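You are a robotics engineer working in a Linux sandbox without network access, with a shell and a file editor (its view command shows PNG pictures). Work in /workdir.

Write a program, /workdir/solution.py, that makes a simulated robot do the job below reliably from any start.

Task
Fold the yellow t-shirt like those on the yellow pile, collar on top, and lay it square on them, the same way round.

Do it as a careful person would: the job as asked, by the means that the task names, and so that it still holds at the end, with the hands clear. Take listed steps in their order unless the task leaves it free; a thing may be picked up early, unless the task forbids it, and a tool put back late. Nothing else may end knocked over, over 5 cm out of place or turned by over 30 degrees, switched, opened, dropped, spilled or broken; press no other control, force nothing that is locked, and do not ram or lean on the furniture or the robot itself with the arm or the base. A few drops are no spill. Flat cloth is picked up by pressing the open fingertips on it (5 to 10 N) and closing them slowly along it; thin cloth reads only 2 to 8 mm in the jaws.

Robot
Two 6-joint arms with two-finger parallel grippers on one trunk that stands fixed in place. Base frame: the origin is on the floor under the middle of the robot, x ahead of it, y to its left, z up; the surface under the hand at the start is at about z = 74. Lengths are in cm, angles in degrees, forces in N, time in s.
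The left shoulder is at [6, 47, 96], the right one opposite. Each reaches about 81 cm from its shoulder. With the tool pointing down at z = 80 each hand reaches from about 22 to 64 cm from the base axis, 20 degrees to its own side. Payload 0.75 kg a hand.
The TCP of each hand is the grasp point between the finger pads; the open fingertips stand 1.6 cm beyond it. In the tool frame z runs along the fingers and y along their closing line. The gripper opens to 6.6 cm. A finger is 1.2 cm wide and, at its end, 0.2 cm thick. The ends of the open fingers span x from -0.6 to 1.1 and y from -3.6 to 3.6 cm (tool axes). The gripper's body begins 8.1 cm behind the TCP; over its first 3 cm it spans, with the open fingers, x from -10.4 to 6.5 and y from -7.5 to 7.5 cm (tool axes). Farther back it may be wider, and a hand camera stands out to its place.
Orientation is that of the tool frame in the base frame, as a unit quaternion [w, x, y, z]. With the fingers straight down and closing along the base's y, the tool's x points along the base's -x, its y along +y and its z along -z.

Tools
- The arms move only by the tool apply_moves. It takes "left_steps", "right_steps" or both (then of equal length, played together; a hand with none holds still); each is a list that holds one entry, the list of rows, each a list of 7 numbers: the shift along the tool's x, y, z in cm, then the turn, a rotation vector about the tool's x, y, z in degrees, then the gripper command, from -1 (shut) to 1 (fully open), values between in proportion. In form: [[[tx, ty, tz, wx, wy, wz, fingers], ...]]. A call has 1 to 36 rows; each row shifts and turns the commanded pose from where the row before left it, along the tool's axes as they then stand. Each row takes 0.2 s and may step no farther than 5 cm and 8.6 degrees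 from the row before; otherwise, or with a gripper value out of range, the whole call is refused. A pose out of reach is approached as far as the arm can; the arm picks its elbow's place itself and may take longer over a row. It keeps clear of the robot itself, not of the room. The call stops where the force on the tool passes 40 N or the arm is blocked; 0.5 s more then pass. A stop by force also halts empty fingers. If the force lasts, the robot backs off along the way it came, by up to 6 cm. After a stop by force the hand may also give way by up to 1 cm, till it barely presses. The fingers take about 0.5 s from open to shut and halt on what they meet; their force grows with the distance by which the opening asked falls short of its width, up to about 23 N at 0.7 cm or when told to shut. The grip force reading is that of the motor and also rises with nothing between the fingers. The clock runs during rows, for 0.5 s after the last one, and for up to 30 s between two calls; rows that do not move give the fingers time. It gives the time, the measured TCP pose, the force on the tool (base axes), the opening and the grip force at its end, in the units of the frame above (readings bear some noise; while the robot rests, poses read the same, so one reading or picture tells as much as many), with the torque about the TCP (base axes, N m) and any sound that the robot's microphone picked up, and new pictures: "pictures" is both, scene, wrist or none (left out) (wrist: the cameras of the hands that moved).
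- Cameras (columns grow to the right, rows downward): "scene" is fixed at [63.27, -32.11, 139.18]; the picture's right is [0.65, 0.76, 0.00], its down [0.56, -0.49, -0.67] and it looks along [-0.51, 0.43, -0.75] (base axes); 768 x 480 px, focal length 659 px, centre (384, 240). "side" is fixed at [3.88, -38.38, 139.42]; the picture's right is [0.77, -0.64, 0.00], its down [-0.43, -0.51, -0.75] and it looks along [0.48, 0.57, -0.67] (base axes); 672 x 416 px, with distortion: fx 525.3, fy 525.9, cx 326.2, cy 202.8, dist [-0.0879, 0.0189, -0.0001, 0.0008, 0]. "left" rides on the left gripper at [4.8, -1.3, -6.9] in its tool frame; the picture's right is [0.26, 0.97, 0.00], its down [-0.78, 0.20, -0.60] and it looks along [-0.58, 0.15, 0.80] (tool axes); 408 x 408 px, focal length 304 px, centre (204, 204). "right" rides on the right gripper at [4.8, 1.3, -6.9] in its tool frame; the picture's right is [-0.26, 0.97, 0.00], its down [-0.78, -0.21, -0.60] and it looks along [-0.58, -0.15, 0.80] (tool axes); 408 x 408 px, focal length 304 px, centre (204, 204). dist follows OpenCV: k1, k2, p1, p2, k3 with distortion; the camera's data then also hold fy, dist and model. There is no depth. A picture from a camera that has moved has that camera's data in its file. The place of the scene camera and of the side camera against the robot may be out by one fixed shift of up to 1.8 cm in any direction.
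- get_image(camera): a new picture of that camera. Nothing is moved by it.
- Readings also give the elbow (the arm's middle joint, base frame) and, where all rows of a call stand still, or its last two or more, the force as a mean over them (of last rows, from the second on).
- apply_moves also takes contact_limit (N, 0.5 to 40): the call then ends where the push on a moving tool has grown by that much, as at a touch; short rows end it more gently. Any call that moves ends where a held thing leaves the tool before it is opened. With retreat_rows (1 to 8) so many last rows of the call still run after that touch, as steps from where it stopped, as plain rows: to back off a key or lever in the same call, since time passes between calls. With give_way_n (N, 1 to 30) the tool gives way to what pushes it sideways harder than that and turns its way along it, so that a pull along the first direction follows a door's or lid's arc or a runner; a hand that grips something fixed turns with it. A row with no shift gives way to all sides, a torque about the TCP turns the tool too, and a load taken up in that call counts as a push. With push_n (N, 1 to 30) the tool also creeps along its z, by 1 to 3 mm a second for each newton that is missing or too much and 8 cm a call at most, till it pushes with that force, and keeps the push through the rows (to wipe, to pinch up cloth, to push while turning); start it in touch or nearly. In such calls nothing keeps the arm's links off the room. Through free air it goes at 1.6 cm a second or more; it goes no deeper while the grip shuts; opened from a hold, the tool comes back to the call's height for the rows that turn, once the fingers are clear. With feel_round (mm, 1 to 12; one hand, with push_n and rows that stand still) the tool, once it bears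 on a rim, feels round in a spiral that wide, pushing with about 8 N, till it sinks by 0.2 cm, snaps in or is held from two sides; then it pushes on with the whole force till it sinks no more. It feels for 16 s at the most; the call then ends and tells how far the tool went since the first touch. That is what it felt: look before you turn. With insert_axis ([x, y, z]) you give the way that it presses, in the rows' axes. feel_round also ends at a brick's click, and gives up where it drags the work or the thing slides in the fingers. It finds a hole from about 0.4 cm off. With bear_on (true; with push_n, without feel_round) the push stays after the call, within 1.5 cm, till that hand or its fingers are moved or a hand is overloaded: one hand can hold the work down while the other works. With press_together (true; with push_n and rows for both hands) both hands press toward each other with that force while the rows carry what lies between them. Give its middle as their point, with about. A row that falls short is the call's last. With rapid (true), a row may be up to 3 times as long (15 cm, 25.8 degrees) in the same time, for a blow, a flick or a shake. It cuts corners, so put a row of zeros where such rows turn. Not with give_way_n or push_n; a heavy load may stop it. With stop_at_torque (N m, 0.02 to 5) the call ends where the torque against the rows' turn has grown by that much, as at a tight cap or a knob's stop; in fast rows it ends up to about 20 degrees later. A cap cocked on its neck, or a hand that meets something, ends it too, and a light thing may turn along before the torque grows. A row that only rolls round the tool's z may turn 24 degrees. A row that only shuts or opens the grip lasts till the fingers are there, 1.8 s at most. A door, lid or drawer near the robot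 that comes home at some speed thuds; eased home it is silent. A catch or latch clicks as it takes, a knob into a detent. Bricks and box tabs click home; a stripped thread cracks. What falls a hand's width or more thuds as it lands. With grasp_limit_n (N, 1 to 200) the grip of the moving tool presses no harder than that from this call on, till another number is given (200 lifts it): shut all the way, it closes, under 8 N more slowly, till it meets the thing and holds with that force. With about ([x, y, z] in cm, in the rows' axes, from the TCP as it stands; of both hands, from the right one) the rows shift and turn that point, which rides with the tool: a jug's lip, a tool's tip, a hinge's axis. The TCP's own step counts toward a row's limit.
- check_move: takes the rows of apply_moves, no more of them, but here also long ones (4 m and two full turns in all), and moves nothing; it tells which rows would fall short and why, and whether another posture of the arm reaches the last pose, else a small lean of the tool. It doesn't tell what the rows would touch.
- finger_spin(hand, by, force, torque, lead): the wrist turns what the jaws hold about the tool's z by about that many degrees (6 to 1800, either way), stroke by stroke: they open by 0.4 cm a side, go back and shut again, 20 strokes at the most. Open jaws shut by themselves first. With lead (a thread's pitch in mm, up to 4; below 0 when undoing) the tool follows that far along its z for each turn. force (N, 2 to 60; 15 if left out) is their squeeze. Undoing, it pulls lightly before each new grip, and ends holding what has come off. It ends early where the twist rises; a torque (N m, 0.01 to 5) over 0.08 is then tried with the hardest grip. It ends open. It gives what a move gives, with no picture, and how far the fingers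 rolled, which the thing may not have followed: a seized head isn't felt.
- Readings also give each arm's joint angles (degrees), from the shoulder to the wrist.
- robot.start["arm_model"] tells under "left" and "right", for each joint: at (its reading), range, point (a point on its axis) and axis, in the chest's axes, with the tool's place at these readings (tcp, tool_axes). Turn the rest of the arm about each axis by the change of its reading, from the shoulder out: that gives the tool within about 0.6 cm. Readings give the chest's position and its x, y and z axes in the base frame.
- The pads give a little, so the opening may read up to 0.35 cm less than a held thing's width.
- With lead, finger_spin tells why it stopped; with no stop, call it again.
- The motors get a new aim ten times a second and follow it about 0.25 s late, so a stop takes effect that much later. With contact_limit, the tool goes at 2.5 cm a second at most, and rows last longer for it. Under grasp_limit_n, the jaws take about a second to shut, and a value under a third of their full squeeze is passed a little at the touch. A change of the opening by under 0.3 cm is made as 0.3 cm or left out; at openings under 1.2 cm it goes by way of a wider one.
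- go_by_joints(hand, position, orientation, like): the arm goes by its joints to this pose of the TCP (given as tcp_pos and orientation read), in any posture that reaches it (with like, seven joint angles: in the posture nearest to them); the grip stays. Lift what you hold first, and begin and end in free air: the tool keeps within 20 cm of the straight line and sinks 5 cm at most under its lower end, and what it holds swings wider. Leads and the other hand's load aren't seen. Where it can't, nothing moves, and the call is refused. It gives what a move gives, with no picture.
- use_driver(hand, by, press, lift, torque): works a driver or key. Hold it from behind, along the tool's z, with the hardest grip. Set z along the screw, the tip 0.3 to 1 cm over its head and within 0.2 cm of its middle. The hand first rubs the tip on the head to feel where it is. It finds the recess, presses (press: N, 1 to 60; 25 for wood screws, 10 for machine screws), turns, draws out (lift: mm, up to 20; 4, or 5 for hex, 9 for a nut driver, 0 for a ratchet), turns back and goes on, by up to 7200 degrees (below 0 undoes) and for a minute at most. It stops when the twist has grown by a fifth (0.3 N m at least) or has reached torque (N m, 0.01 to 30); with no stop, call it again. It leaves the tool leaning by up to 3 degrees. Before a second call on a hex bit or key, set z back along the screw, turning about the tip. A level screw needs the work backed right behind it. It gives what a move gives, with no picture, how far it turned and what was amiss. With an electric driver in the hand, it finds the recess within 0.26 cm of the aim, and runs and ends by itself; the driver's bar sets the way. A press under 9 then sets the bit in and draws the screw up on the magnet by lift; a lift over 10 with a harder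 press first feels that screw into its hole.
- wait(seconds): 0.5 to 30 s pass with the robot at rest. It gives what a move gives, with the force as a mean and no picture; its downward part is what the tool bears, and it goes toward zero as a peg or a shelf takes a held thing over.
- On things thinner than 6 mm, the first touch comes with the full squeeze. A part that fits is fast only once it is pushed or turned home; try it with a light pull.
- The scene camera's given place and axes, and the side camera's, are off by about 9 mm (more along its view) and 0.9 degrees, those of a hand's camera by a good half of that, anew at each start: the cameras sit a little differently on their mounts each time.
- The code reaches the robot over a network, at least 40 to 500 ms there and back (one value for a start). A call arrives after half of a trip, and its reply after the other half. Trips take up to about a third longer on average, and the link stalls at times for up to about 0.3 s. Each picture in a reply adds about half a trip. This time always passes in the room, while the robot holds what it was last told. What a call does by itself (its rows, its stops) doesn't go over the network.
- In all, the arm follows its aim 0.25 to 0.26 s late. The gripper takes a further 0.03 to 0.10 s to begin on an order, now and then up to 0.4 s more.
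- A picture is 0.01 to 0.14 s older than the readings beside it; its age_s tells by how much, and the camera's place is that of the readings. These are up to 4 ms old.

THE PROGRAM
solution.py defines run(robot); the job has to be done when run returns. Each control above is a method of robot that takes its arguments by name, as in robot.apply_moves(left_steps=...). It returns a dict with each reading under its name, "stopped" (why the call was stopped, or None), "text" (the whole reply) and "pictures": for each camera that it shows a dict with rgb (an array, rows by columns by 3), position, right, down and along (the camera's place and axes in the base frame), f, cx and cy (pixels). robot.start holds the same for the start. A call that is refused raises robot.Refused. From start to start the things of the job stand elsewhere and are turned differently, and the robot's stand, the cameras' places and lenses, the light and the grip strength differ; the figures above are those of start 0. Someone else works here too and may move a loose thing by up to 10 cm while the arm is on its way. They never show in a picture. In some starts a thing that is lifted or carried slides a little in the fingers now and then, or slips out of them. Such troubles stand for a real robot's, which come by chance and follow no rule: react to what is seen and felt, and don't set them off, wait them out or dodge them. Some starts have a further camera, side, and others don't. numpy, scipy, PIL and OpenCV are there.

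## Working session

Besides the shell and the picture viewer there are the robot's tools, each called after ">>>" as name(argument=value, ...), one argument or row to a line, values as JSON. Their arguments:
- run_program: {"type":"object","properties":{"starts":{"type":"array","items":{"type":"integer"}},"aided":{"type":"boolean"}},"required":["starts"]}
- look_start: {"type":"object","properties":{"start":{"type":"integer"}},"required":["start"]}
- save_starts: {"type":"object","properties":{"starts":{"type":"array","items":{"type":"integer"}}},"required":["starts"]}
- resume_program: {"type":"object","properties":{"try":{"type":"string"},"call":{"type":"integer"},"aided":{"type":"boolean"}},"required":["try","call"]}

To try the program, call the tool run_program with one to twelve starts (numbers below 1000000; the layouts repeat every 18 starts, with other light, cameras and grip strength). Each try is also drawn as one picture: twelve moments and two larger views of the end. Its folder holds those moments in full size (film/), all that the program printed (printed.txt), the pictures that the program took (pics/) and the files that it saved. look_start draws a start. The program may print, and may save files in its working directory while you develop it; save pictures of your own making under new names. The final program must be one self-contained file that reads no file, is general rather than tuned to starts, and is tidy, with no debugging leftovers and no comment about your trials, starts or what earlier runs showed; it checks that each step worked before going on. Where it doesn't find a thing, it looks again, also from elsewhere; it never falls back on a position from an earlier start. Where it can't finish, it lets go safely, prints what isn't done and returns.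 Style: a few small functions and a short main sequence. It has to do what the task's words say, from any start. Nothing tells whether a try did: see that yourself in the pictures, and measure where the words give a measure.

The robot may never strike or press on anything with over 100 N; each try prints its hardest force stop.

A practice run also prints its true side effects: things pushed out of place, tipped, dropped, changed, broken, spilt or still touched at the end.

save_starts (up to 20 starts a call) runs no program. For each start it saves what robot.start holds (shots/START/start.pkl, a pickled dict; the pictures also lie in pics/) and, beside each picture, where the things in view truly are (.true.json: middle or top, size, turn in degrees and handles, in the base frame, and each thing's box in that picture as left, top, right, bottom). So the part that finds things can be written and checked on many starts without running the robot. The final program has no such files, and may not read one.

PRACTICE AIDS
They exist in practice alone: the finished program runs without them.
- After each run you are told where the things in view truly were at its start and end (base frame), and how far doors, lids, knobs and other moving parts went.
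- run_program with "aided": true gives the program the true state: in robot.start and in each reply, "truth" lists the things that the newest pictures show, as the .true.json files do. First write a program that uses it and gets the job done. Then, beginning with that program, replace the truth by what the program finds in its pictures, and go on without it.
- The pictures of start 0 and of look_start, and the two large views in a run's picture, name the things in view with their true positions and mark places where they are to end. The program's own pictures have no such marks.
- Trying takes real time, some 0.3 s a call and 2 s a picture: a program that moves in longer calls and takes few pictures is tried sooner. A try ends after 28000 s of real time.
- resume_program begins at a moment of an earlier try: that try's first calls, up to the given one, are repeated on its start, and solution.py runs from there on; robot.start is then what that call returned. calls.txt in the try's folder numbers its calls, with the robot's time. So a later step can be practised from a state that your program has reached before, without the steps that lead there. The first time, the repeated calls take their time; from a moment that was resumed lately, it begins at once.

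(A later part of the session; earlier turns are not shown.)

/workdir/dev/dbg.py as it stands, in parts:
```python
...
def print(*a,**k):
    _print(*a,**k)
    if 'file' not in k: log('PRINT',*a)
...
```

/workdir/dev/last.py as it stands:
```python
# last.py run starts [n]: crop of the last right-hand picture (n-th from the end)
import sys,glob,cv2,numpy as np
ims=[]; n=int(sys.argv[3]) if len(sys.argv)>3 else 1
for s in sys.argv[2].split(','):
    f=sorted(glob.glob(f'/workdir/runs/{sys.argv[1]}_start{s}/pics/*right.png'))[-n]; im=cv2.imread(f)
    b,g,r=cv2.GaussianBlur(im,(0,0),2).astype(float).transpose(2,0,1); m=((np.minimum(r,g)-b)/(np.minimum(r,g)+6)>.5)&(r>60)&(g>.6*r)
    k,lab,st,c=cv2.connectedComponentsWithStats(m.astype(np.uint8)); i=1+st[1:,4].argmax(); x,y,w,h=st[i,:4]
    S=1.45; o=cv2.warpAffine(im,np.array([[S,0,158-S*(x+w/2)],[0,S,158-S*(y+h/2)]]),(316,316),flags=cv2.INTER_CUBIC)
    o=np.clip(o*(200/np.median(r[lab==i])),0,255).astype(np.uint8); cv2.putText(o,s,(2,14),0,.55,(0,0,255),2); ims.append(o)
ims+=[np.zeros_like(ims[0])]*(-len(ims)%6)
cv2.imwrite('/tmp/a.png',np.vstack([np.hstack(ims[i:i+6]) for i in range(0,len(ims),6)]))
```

>>> run_program(
  starts=[188,193,194,195,196,197,198,199,200,201,202,203],
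)

```text
start 188: the program ran to its end; ended at 476 s after 188 calls; force stops 0; side effects: none; picture: runs/042_start188/film.png
truly, at the start (base frame, cm): yellow t-shirt middle [41.7, 2.0, 74.2], its own corners (two of the hem, then the upper outer ends) [[65.7, -13.4, 74.2], [63.9, 19.8, 74.2], [28.9, 26.6, 74.3], [31.5, -23.8, 74.3]], the middle of its top edge [21.4, 0.9, 74.2], 100% lying open; folded yellow t-shirt middle [39.8, -42.4, 77.1], turned -120.0 degrees; folded yellow t-shirt middle [39.1, -42.6, 75.0], turned -122.0 degrees; pin board middle [28.3, 45.0, 74.7], turned -90.0 degrees
truly, at the end (base frame, cm): yellow t-shirt middle [39.0, -43.7, 79.4], its own corners (two of the hem, then the upper outer ends) [[50.2, -44.3, 78.8], [44.8, -50.8, 79.0], [44.6, -43.6, 79.2], [39.1, -46.1, 79.6]], the middle of its top edge [48.9, -48.5, 78.3], 28% lying open; folded yellow t-shirt middle [40.4, -43.9, 77.1], turned -112.0 degrees; folded yellow t-shirt middle [39.8, -44.0, 75.0], turned -111.0 degrees
A move was cut short: stopped in row 1 (left hand): the force on the tool changed by as much as was asked; the commanded pose now lies on the row's line, as far along as the tool got

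start 193: the program ran to its end; ended at 384 s after 143 calls; force stops 0; side effects: none; picture: runs/042_start193/film.png
truly, at the start (base frame, cm): yellow t-shirt middle [41.7, 2.0, 74.2], its own corners (two of the hem, then the upper outer ends) [[65.7, -13.5, 74.2], [63.9, 19.8, 74.2], [28.9, 26.6, 74.3], [31.5, -23.8, 74.3]], the middle of its top edge [21.4, 0.9, 74.2], 100% lying open; beadable pen middle [40.8, 45.0, 83.0], turned -90.0 degrees; round bead middle [30.5, 40.2, 75.7], turned -74.0 degrees; pin board middle [28.3, 45.0, 74.7], turned -90.0 degrees; folded yellow t-shirt middle [35.8, -37.7, 77.1], turned -58.0 degrees; folded yellow t-shirt middle [36.1, -38.9, 75.0], turned -61.0 degrees
truly, at the end (base frame, cm): yellow t-shirt middle [35.8, -37.7, 79.4], its own corners (two of the hem, then the upper outer ends) [[43.7, -31.2, 79.1], [44.2, -36.5, 79.1], [39.0, -33.5, 79.4], [37.7, -38.5, 80.1]], the middle of its top edge [45.8, -32.9, 78.3], 28% lying open; folded yellow t-shirt middle [36.4, -37.9, 77.1], turned -69.0 degrees; folded yellow t-shirt middle [36.9, -36.8, 75.0], turned -70.0 degrees

start 194: the program ran to its end; ended at 319 s after 132 calls; force stops 0; side effects: none; picture: runs/042_start194/film.png
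truly, at the start (base frame, cm): yellow t-shirt middle [41.7, 2.0, 74.2], its own corners (two of the hem, then the upper outer ends) [[65.7, -13.5, 74.2], [63.9, 19.8, 74.2], [28.9, 26.6, 74.3], [31.5, -23.8, 74.3]], the middle of its top edge [21.4, 0.9, 74.2], 100% lying open; letter cube middle [26.1, 37.8, 75.6], turned -86.0 degrees; round bead middle [30.5, 40.2, 75.7], turned -74.0 degrees; beadable pen middle [40.8, 45.0, 83.0], turned -90.0 degrees; folded yellow t-shirt middle [37.1, -38.7, 77.1], turned -88.0 degrees; letter cube middle [26.1, 42.6, 75.6], turned -90.0 degrees; end ball middle [30.5, 45.0, 75.7], turned -90.0 degrees; folded yellow t-shirt middle [37.0, -39.5, 75.0], turned -91.0 degrees; pin board middle [28.3, 45.0, 74.7], turned -90.0 degrees; letter cube middle [26.1, 47.4, 75.6], turned -94.0 degrees; round bead middle [30.5, 49.8, 75.7], turned -82.0 degrees; letter cube middle [26.1, 52.2, 75.6], turned -98.0 degrees
truly, at the end (base frame, cm): yellow t-shirt middle [35.7, -38.9, 79.3], its own corners (two of the hem, then the upper outer ends) [[43.2, -33.4, 78.9], [42.1, -41.4, 78.8], [40.1, -34.1, 79.7], [43.0, -40.8, 78.9]], the middle of its top edge [47.4, -39.9, 78.3], 30% lying open; folded yellow t-shirt middle [37.3, -39.1, 77.1], turned -86.0 degrees; folded yellow t-shirt middle [37.5, -37.8, 75.0], turned -86.0 degrees; letter cube middle [26.1, 37.8, 75.6], turned -86.0 degrees; round bead middle [30.5, 40.2, 75.7], turned -74.0 degrees; beadable pen middle [40.8, 45.0, 83.0], turned -90.0 degrees; letter cube middle [26.1, 42.6, 75.6], turned -90.0 degrees

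start 195: the program ran to its end; ended at 397 s after 155 calls; force stops 0; side effects: none; picture: runs/042_start195/film.png
truly, at the start (base frame, cm): yellow t-shirt middle [41.7, 2.0, 74.2], its own corners (two of the hem, then the upper outer ends) [[65.7, -13.4, 74.2], [63.9, 19.8, 74.2], [28.9, 26.6, 74.3], [31.5, -23.8, 74.3]], the middle of its top edge [21.4, 0.9, 74.2], 100% lying open; letter cube middle [26.1, 37.8, 75.6], turned -86.0 degrees; round bead middle [30.5, 40.2, 75.7], turned -74.0 degrees; letter cube middle [26.1, 42.6, 75.6], turned -90.0 degrees; end ball middle [30.5, 45.0, 75.7], turned -90.0 degrees; pin board middle [28.3, 45.0, 74.7], turned -90.0 degrees
truly, at the end (base frame, cm): yellow t-shirt middle [50.9, -40.7, 79.4], its own corners (two of the hem, then the upper outer ends) [[60.4, -40.3, 79.2], [58.9, -45.2, 79.1], [56.2, -37.0, 79.5], [52.0, -38.6, 80.5]], the middle of its top edge [62.0, -42.5, 78.3], 27% lying open; letter cube middle [26.1, 37.8, 75.6], turned -86.0 degrees; round bead middle [30.5, 40.2, 75.7], turned -74.0 degrees; letter cube middle [26.1, 42.6, 75.6], turned -90.0 degrees

start 196: the program ran to its end; ended at 381 s after 161 calls; force stops 0; side effects: none; picture: runs/042_start196/film.png
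truly, at the start (base frame, cm): yellow t-shirt middle [41.7, -3.0, 74.2], its own corners (two of the hem, then the upper outer ends) [[65.7, -18.5, 74.2], [63.9, 14.8, 74.2], [28.9, 21.6, 74.3], [31.5, -28.8, 74.3]], the middle of its top edge [21.4, -4.1, 74.2], 100% lying open; letter cube middle [26.1, 32.8, 75.6], turned -86.0 degrees; round bead middle [30.5, 35.2, 75.7], turned -74.0 degrees; beadable pen middle [40.8, 40.0, 83.0], turned -90.0 degrees; letter cube middle [26.1, 37.6, 75.6], turned -90.0 degrees; pin board middle [28.3, 40.0, 74.7], turned -90.0 degrees; letter cube middle [26.1, 42.4, 75.6], turned -94.0 degrees; letter cube middle [26.1, 47.2, 75.6], turned -98.0 degrees
truly, at the end (base frame, cm): yellow t-shirt middle [37.1, -46.4, 79.4], its own corners (two of the hem, then the upper outer ends) [[46.3, -44.3, 79.1], [40.0, -50.3, 79.2], [40.3, -43.3, 79.4], [39.7, -46.0, 79.8]], the middle of its top edge [48.4, -48.7, 78.3], 27% lying open; folded yellow t-shirt middle [38.6, -47.2, 77.1], turned -102.0 degrees; folded yellow t-shirt middle [38.7, -46.9, 75.0], turned -102.0 degrees; pin board middle [28.3, 40.0, 74.7], turned -90.0 degrees

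start 197: the program ran to its end; ended at 369 s after 144 calls; force stops 0; side effects: none; picture: runs/042_start197/film.png
truly, at the start (base frame, cm): yellow t-shirt middle [41.7, -3.0, 74.2], its own corners (two of the hem, then the upper outer ends) [[65.7, -18.4, 74.2], [63.9, 14.8, 74.2], [28.9, 21.6, 74.3], [31.5, -28.8, 74.3]], the middle of its top edge [21.4, -4.1, 74.2], 100% lying open; letter cube middle [26.1, 32.8, 75.6], turned -86.0 degrees; round bead middle [30.5, 35.2, 75.7], turned -74.0 degrees; beadable pen middle [40.8, 40.0, 83.0], turned -90.0 degrees; letter cube middle [26.1, 37.6, 75.6], turned -90.0 degrees; end ball middle [30.5, 40.0, 75.7], turned -90.0 degrees; folded yellow t-shirt middle [36.3, -45.0, 77.1], turned -118.0 degrees; pin board middle [28.3, 40.0, 74.7], turned -90.0 degrees; folded yellow t-shirt middle [35.6, -45.2, 75.0], turned -120.0 degrees; letter cube middle [26.1, 42.4, 75.6], turned -94.0 degrees; round bead middle [30.5, 44.8, 75.7], turned -82.0 degrees
truly, at the end (base frame, cm): yellow t-shirt middle [34.9, -43.6, 79.4], its own corners (two of the hem, then the upper outer ends) [[42.9, -45.3, 79.1], [40.3, -49.3, 79.2], [41.4, -40.2, 79.4], [38.6, -44.4, 80.2]], the middle of its top edge [46.0, -47.9, 78.3], 29% lying open; folded yellow t-shirt middle [36.5, -44.0, 77.1], turned -114.0 degrees; letter cube middle [26.1, 32.8, 75.6], turned -86.0 degrees; beadable pen middle [40.8, 40.0, 83.0], turned -90.0 degrees; round bead middle [30.5, 35.2, 75.7], turned -74.0 degrees; folded yellow t-shirt middle [36.5, -43.4, 75.0], turned -115.0 degrees; letter cube middle [26.1, 37.6, 75.6], turned -90.0 degrees; end ball middle [30.5, 40.0, 75.7], turned -90.0 degrees

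start 198: the program ran to its end; ended at 362 s after 150 calls; force stops 0; side effects: none; picture: runs/042_start198/film.png
truly, at the start (base frame, cm): yellow t-shirt middle [42.2, -7.2, 74.2], its own corners (two of the hem, then the upper outer ends) [[66.1, -22.8, 74.2], [64.6, 10.4, 74.2], [29.6, 17.4, 74.3], [31.9, -33.0, 74.3]], the middle of its top edge [21.9, -8.2, 74.2], 100% lying open; letter cube middle [26.1, 32.8, 75.6], turned -86.0 degrees; round bead middle [30.5, 35.2, 75.7], turned -74.0 degrees; folded yellow t-shirt middle [37.2, -45.5, 77.1], turned -57.0 degrees; beadable pen middle [40.8, 40.0, 83.0], turned -90.0 degrees; letter cube middle [26.1, 37.6, 75.6], turned -90.0 degrees; folded yellow t-shirt middle [37.5, -46.6, 75.0], turned -59.0 degrees; end ball middle [30.5, 40.0, 75.7], turned -90.0 degrees; pin board middle [28.3, 40.0, 74.7], turned -90.0 degrees; letter cube middle [26.1, 42.4, 75.6], turned -94.0 degrees; round bead middle [30.5, 44.8, 75.7], turned -82.0 degrees
truly, at the end (base frame, cm): yellow t-shirt middle [37.2, -46.3, 79.5], its own corners (two of the hem, then the upper outer ends) [[38.8, -39.7, 79.2], [44.6, -47.6, 79.1], [40.2, -39.6, 80.4], [39.2, -42.2, 79.9]], the middle of its top edge [47.9, -41.4, 78.3], 29% lying open; folded yellow t-shirt middle [37.4, -45.7, 77.1], turned -64.0 degrees; letter cube middle [26.1, 32.8, 75.6], turned -86.0 degrees; beadable pen middle [40.8, 40.0, 83.0], turned -90.0 degrees; round bead middle [30.5, 35.2, 75.7], turned -74.0 degrees; letter cube middle [26.1, 37.6, 75.6], turned -90.0 degrees; folded yellow t-shirt middle [38.5, -45.1, 75.0], turned -65.0 degrees; end ball middle [30.5, 40.0, 75.7], turned -90.0 degrees; letter cube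 middle [26.1, 42.4, 75.6], turned -94.0 degrees; pin board middle [28.3, 40.0, 74.7], turned -90.0 degrees

start 199: the program ran to its end; ended at 372 s after 152 calls; force stops 0; side effects: none; picture: runs/042_start199/film.png
truly, at the start (base frame, cm): yellow t-shirt middle [41.7, 2.0, 74.2], its own corners (two of the hem, then the upper outer ends) [[65.7, -13.5, 74.2], [63.9, 19.8, 74.2], [28.9, 26.6, 74.3], [31.5, -23.8, 74.3]], the middle of its top edge [21.4, 0.9, 74.2], 100% lying open; folded yellow t-shirt middle [42.4, -41.2, 77.1], turned -121.0 degrees; folded yellow t-shirt middle [41.7, -41.4, 75.0], turned -124.0 degrees; pin board middle [28.3, 45.0, 74.7], turned -90.0 degrees
truly, at the end (base frame, cm): yellow t-shirt middle [40.9, -41.3, 79.5], its own corners (two of the hem, then the upper outer ends) [[48.4, -41.5, 79.9], [43.4, -46.3, 79.1], [45.3, -39.3, 79.7], [42.5, -49.1, 79.8]], the middle of its top edge [51.6, -45.4, 78.3], 27% lying open; folded yellow t-shirt middle [41.7, -40.9, 77.1], turned -111.0 degrees; folded yellow t-shirt middle [42.6, -42.0, 75.0], turned -111.0 degrees

start 200: the program ran to its end; ended at 342 s after 132 calls; force stops 0; side effects: none; picture: runs/042_start200/film.png
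truly, at the start (base frame, cm): yellow t-shirt middle [41.7, 2.0, 74.2], its own corners (two of the hem, then the upper outer ends) [[65.7, -13.5, 74.2], [63.9, 19.8, 74.2], [28.9, 26.6, 74.3], [31.5, -23.8, 74.3]], the middle of its top edge [21.4, 0.9, 74.2], 100% lying open; letter cube middle [26.1, 37.8, 75.6], turned -86.0 degrees; round bead middle [30.5, 40.2, 75.7], turned -74.0 degrees; beadable pen middle [40.8, 45.0, 83.0], turned -90.0 degrees; letter cube middle [26.1, 42.6, 75.6], turned -90.0 degrees; end ball middle [30.5, 45.0, 75.7], turned -90.0 degrees; folded yellow t-shirt middle [34.1, -44.0, 77.1], turned -75.0 degrees; pin board middle [28.3, 45.0, 74.7], turned -90.0 degrees; letter cube middle [26.1, 47.4, 75.6], turned -94.0 degrees; folded yellow t-shirt middle [34.3, -44.3, 75.0], turned -77.0 degrees; round bead middle [30.5, 49.8, 75.7], turned -82.0 degrees
truly, at the end (base frame, cm): yellow t-shirt middle [32.8, -44.2, 79.5], its own corners (two of the hem, then the upper outer ends) [[36.1, -40.5, 79.2], [42.1, -45.2, 79.3], [36.1, -39.6, 79.9], [35.1, -41.8, 80.9]], the middle of its top edge [43.9, -43.8, 78.3], 27% lying open; folded yellow t-shirt middle [33.9, -44.4, 77.1], turned -83.0 degrees; folded yellow t-shirt middle [34.4, -43.4, 75.0], turned -84.0 degrees; letter cube middle [26.1, 37.8, 75.6], turned -86.0 degrees; round bead middle [30.5, 40.2, 75.7], turned -74.0 degrees; beadable pen middle [40.8, 45.0, 83.0], turned -90.0 degrees; letter cube middle [26.1, 42.6, 75.6], turned -90.0 degrees

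start 201: the program ran to its end; ended at 391 s after 167 calls; force stops 0; side effects: none; picture: runs/042_start201/film.png
truly, at the start (base frame, cm): yellow t-shirt middle [41.7, -3.0, 74.2], its own corners (two of the hem, then the upper outer ends) [[65.7, -18.5, 74.2], [63.9, 14.8, 74.2], [28.9, 21.6, 74.3], [31.5, -28.8, 74.3]], the middle of its top edge [21.4, -4.1, 74.2], 100% lying open; letter cube middle [26.1, 32.8, 75.6], turned -86.0 degrees; round bead middle [30.5, 35.2, 75.7], turned -74.0 degrees; beadable pen middle [40.8, 40.0, 83.0], turned -90.0 degrees; letter cube middle [26.1, 37.6, 75.6], turned -90.0 degrees; end ball middle [30.5, 40.0, 75.7], turned -90.0 degrees; pin board middle [28.3, 40.0, 74.7], turned -90.0 degrees; letter cube middle [26.1, 42.4, 75.6], turned -94.0 degrees; round bead middle [30.5, 44.8, 75.7], turned -82.0 degrees; folded yellow t-shirt middle [44.6, -45.1, 77.1], turned -113.0 degrees; letter cube middle [26.1, 47.2, 75.6], turned -98.0 degrees
truly, at the end (base frame, cm): yellow t-shirt middle [43.2, -44.0, 79.6], its own corners (two of the hem, then the upper outer ends) [[49.1, -42.7, 79.5], [48.0, -47.1, 78.9], [50.1, -40.7, 79.9], [48.1, -49.5, 79.8]], the middle of its top edge [54.2, -48.3, 78.3], 28% lying open; letter cube middle [26.1, 32.8, 75.6], turned -86.0 degrees; beadable pen middle [40.8, 40.0, 83.0], turned -90.0 degrees; round bead middle [30.5, 35.2, 75.7], turned -74.0 degrees; letter cube middle [26.1, 37.6, 75.6], turned -90.0 degrees; folded yellow t-shirt middle [44.1, -44.0, 77.1], turned -110.0 degrees; end ball middle [30.5, 40.0, 75.7], turned -90.0 degrees; letter cube middle [26.1, 42.4, 75.6], turned -94.0 degrees; pin board middle [28.3, 40.0, 74.7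], turned -90.0 degrees

start 202: the program ran to its end; ended at 432 s after 177 calls; force stops 0; side effects: none; picture: runs/042_start202/film.png
truly, at the start (base frame, cm): yellow t-shirt middle [46.7, -8.0, 74.2], its own corners (two of the hem, then the upper outer ends) [[70.7, -23.5, 74.2], [68.9, 9.8, 74.2], [33.9, 16.6, 74.3], [36.5, -33.8, 74.3]], the middle of its top edge [26.4, -9.1, 74.2], 100% lying open; letter cube middle [31.1, 27.8, 75.6], turned -86.0 degrees; round bead middle [35.5, 30.2, 75.7], turned -74.0 degrees; letter cube middle [31.1, 32.6, 75.6], turned -90.0 degrees; beadable pen middle [45.8, 35.0, 83.0], turned -90.0 degrees; end ball middle [35.5, 35.0, 75.7], turned -90.0 degrees; pin board middle [33.3, 35.0, 74.7], turned -90.0 degrees; letter cube middle [31.1, 37.4, 75.6], turned -94.0 degrees; round bead middle [35.5, 39.8, 75.7], turned -82.0 degrees; letter cube middle [31.1, 42.2, 75.6], turned -98.0 degrees; folded yellow t-shirt middle [57.5, -51.8, 77.1], turned -117.0 degrees; folded yellow t-shirt middle [56.9, -52.0, 75.0], turned -119.0 degrees
truly, at the end (base frame, cm): yellow t-shirt middle [55.7, -50.1, 79.5], its own corners (two of the hem, then the upper outer ends) [[63.9, -49.6, 78.7], [56.0, -53.2, 79.3], [62.3, -48.7, 80.0], [58.1, -57.1, 79.2]], the middle of its top edge [66.6, -56.2, 78.1], 29% lying open; letter cube middle [31.1, 27.8, 75.6], turned -86.0 degrees; letter cube middle [31.1, 32.6, 75.6], turned -90.0 degrees; round bead middle [35.5, 30.2, 75.7], turned -74.0 degrees; beadable pen middle [45.8, 35.0, 83.0], turned -90.0 degrees; end ball middle [35.5, 35.0, 75.7], turned -90.0 degrees; letter cube middle [31.1, 37.4, 75.6], turned -94.0 degrees; pin board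 middle [33.3, 35.0, 74.7], turned -90.0 degrees; round bead middle [35.5, 39.8, 75.7], turned -82.0 degrees

start 203: the program ran to its end; ended at 461 s after 153 calls; force stops 0; side effects: none; picture: runs/042_start203/film.png
truly, at the start (base frame, cm): yellow t-shirt middle [41.7, 2.0, 74.2], its own corners (two of the hem, then the upper outer ends) [[65.7, -13.4, 74.2], [63.9, 19.8, 74.2], [28.9, 26.6, 74.3], [31.5, -23.8, 74.3]], the middle of its top edge [21.4, 0.9, 74.2], 100% lying open; letter cube middle [26.1, 37.8, 75.6], turned -86.0 degrees; round bead middle [30.5, 40.2, 75.7], turned -74.0 degrees; beadable pen middle [40.8, 45.0, 83.0], turned -90.0 degrees; letter cube middle [26.1, 42.6, 75.6], turned -90.0 degrees; end ball middle [30.5, 45.0, 75.7], turned -90.0 degrees; pin board middle [28.3, 45.0, 74.7], turned -90.0 degrees; letter cube middle [26.1, 47.4, 75.6], turned -94.0 degrees; round bead middle [30.5, 49.8, 75.7], turned -82.0 degrees; letter cube middle [26.1, 52.2, 75.6], turned -98.0 degrees; folded yellow t-shirt middle [38.7, -43.3, 77.1], turned -117.0 degrees; folded yellow t-shirt middle [38.1, -43.5, 75.0], turned -120.0 degrees
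truly, at the end (base frame, cm): yellow t-shirt middle [36.3, -44.6, 79.4], its own corners (two of the hem, then the upper outer ends) [[41.9, -43.1, 79.8], [39.1, -48.7, 79.0], [42.8, -43.6, 80.1], [39.7, -46.3, 80.4]], the middle of its top edge [47.8, -49.1, 78.3], 29% lying open; folded yellow t-shirt middle [38.7, -43.2, 77.1], turned -115.0 degrees; folded yellow t-shirt middle [38.6, -42.5, 75.0], turned -117.0 degrees; letter cube middle [26.1, 37.8, 75.6], turned -86.0 degrees; round bead middle [30.5, 40.2, 75.7], turned -74.0 degrees; beadable pen middle [40.8, 45.0, 83.0], turned -90.0 degrees
```

```bash
cd /workdir && python3 dev/last.py 042 188,193,194,195,196,197,198,199,200,201,202,203; cp /tmp/a.png /tmp/b.png; python3 - <<'E'
import numpy as np
D={188:((39.0,-43.7),(48.9,-48.5),(40.4,-43.9,-112)),193:((35.8,-37.7),(45.8,-32.9),(36.4,-37.9,-69)),194:((35.7,-38.9),(47.4,-39.9),(37.3,-39.1,-86)),
196:((37.1,-46.4),(48.4,-48.7),(38.6,-47.2,-102)),197:((34.9,-43.6),(46.0,-47.9),(36.5,-44.0,-114)),198:((37.2,-46.3),(47.9,-41.4),(37.4,-45.7,-64)),
199:((40.9,-41.3),(51.6,-45.4),(41.7,-40.9,-111)),200:((32.8,-44.2),(43.9,-43.8),(33.9,-44.4,-83)),201:((43.2,-44.0),(54.2,-48.3),(44.1,-44.0,-110)),203:((36.3,-44.6),(47.8,-49.1),(38.7,-43.2,-115))}
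c=lambda p:p[0]+1j*p[1]; f=lambda z:'(%5.1f,%5.1f)'%(z.real,z.imag)
for s,(m,n,t) in D.items():
    L=lambda p:(c(p)-c(t))/np.exp(1j*np.radians(t[2]+90)); print(s,'mid',f(L(m)),'neck',f(L(n)))
E
timeout 100 python3 dev/dock.py 042 188,193,194,195,196,197,198,199,200,201,202,203 >/dev/null; cmp solution.py runs/042_start203/solution.py && echo same
```

```text
188 mid ( -1.4, -0.3) neck (  9.6, -1.1)
193 mid ( -0.5,  0.4) neck ( 10.6,  1.3)
194 mid ( -1.6,  0.3) neck ( 10.0, -1.5)
196 mid ( -1.6,  0.5) neck (  9.9,  0.6)
197 mid ( -1.6, -0.3) neck ( 10.3,  0.3)
198 mid ( -0.4, -0.5) neck ( 11.3, -0.7)
199 mid ( -0.6, -0.7) neck ( 10.9, -0.7)
200 mid ( -1.1,  0.3) neck ( 10.0, -0.6)
201 mid ( -0.8, -0.3) neck ( 11.0, -0.6)
203 mid ( -1.6, -2.3) neck ( 10.7, -1.5)
same
```

View /tmp/b.png

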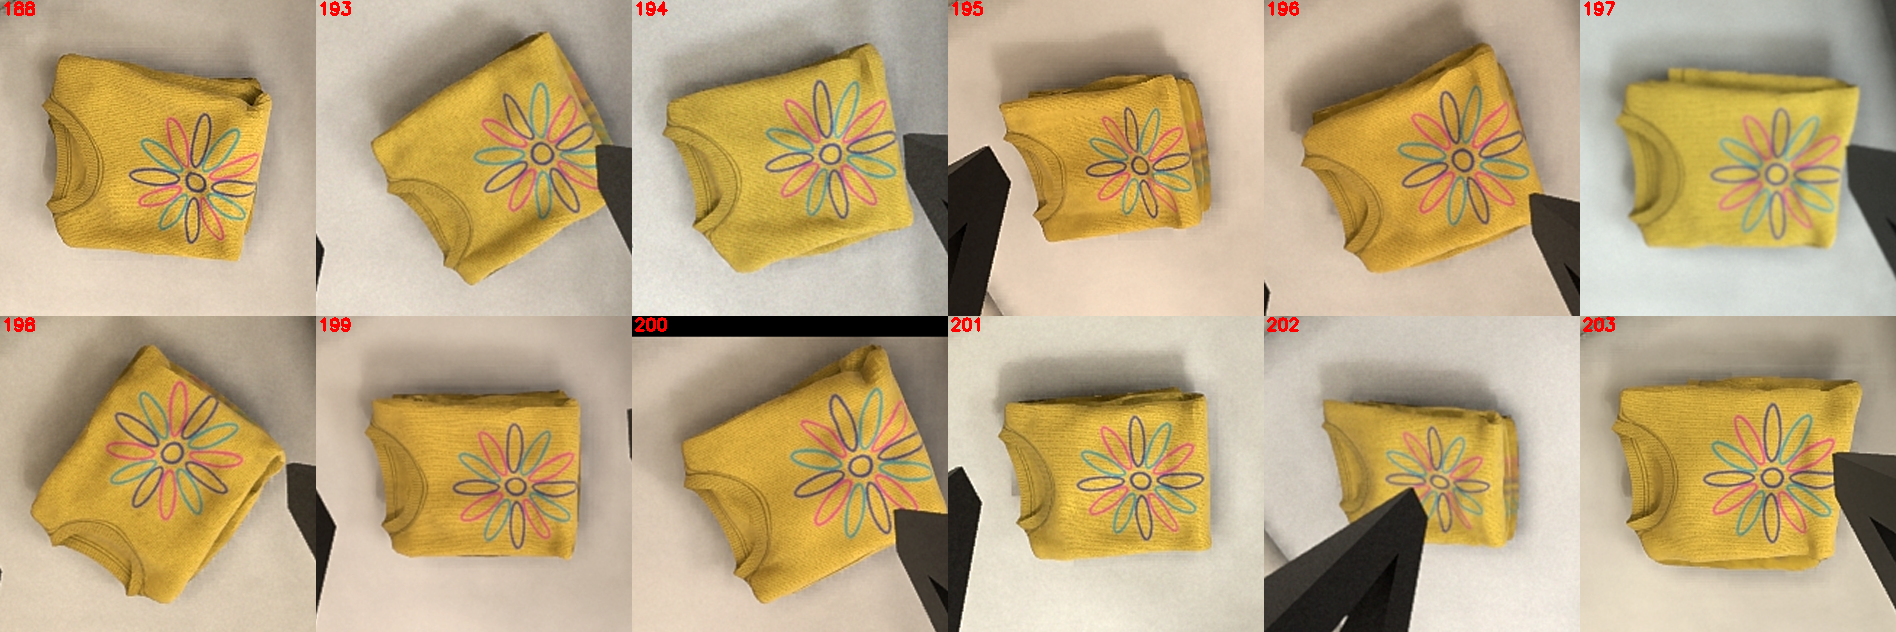

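View /tmp/a.png

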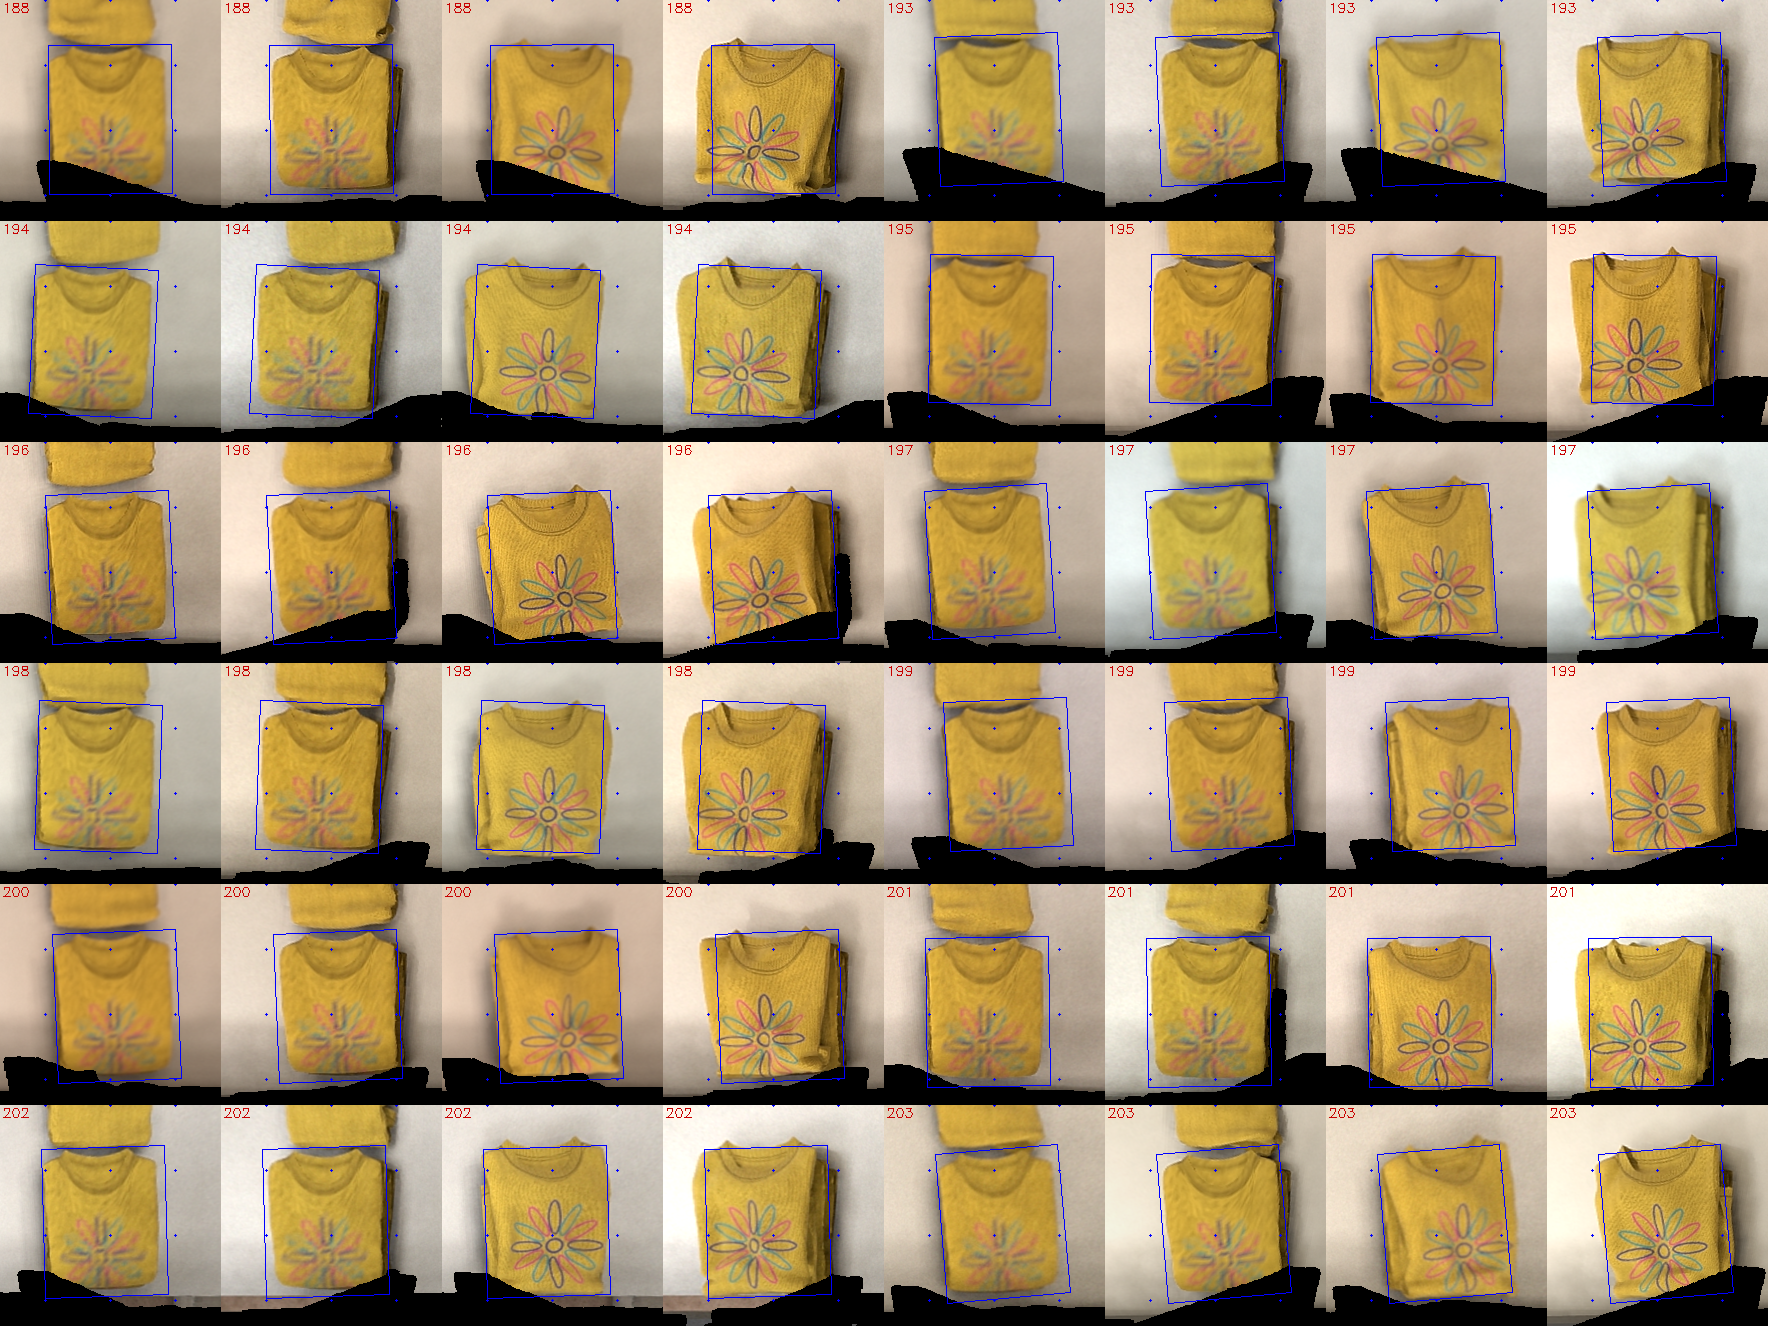

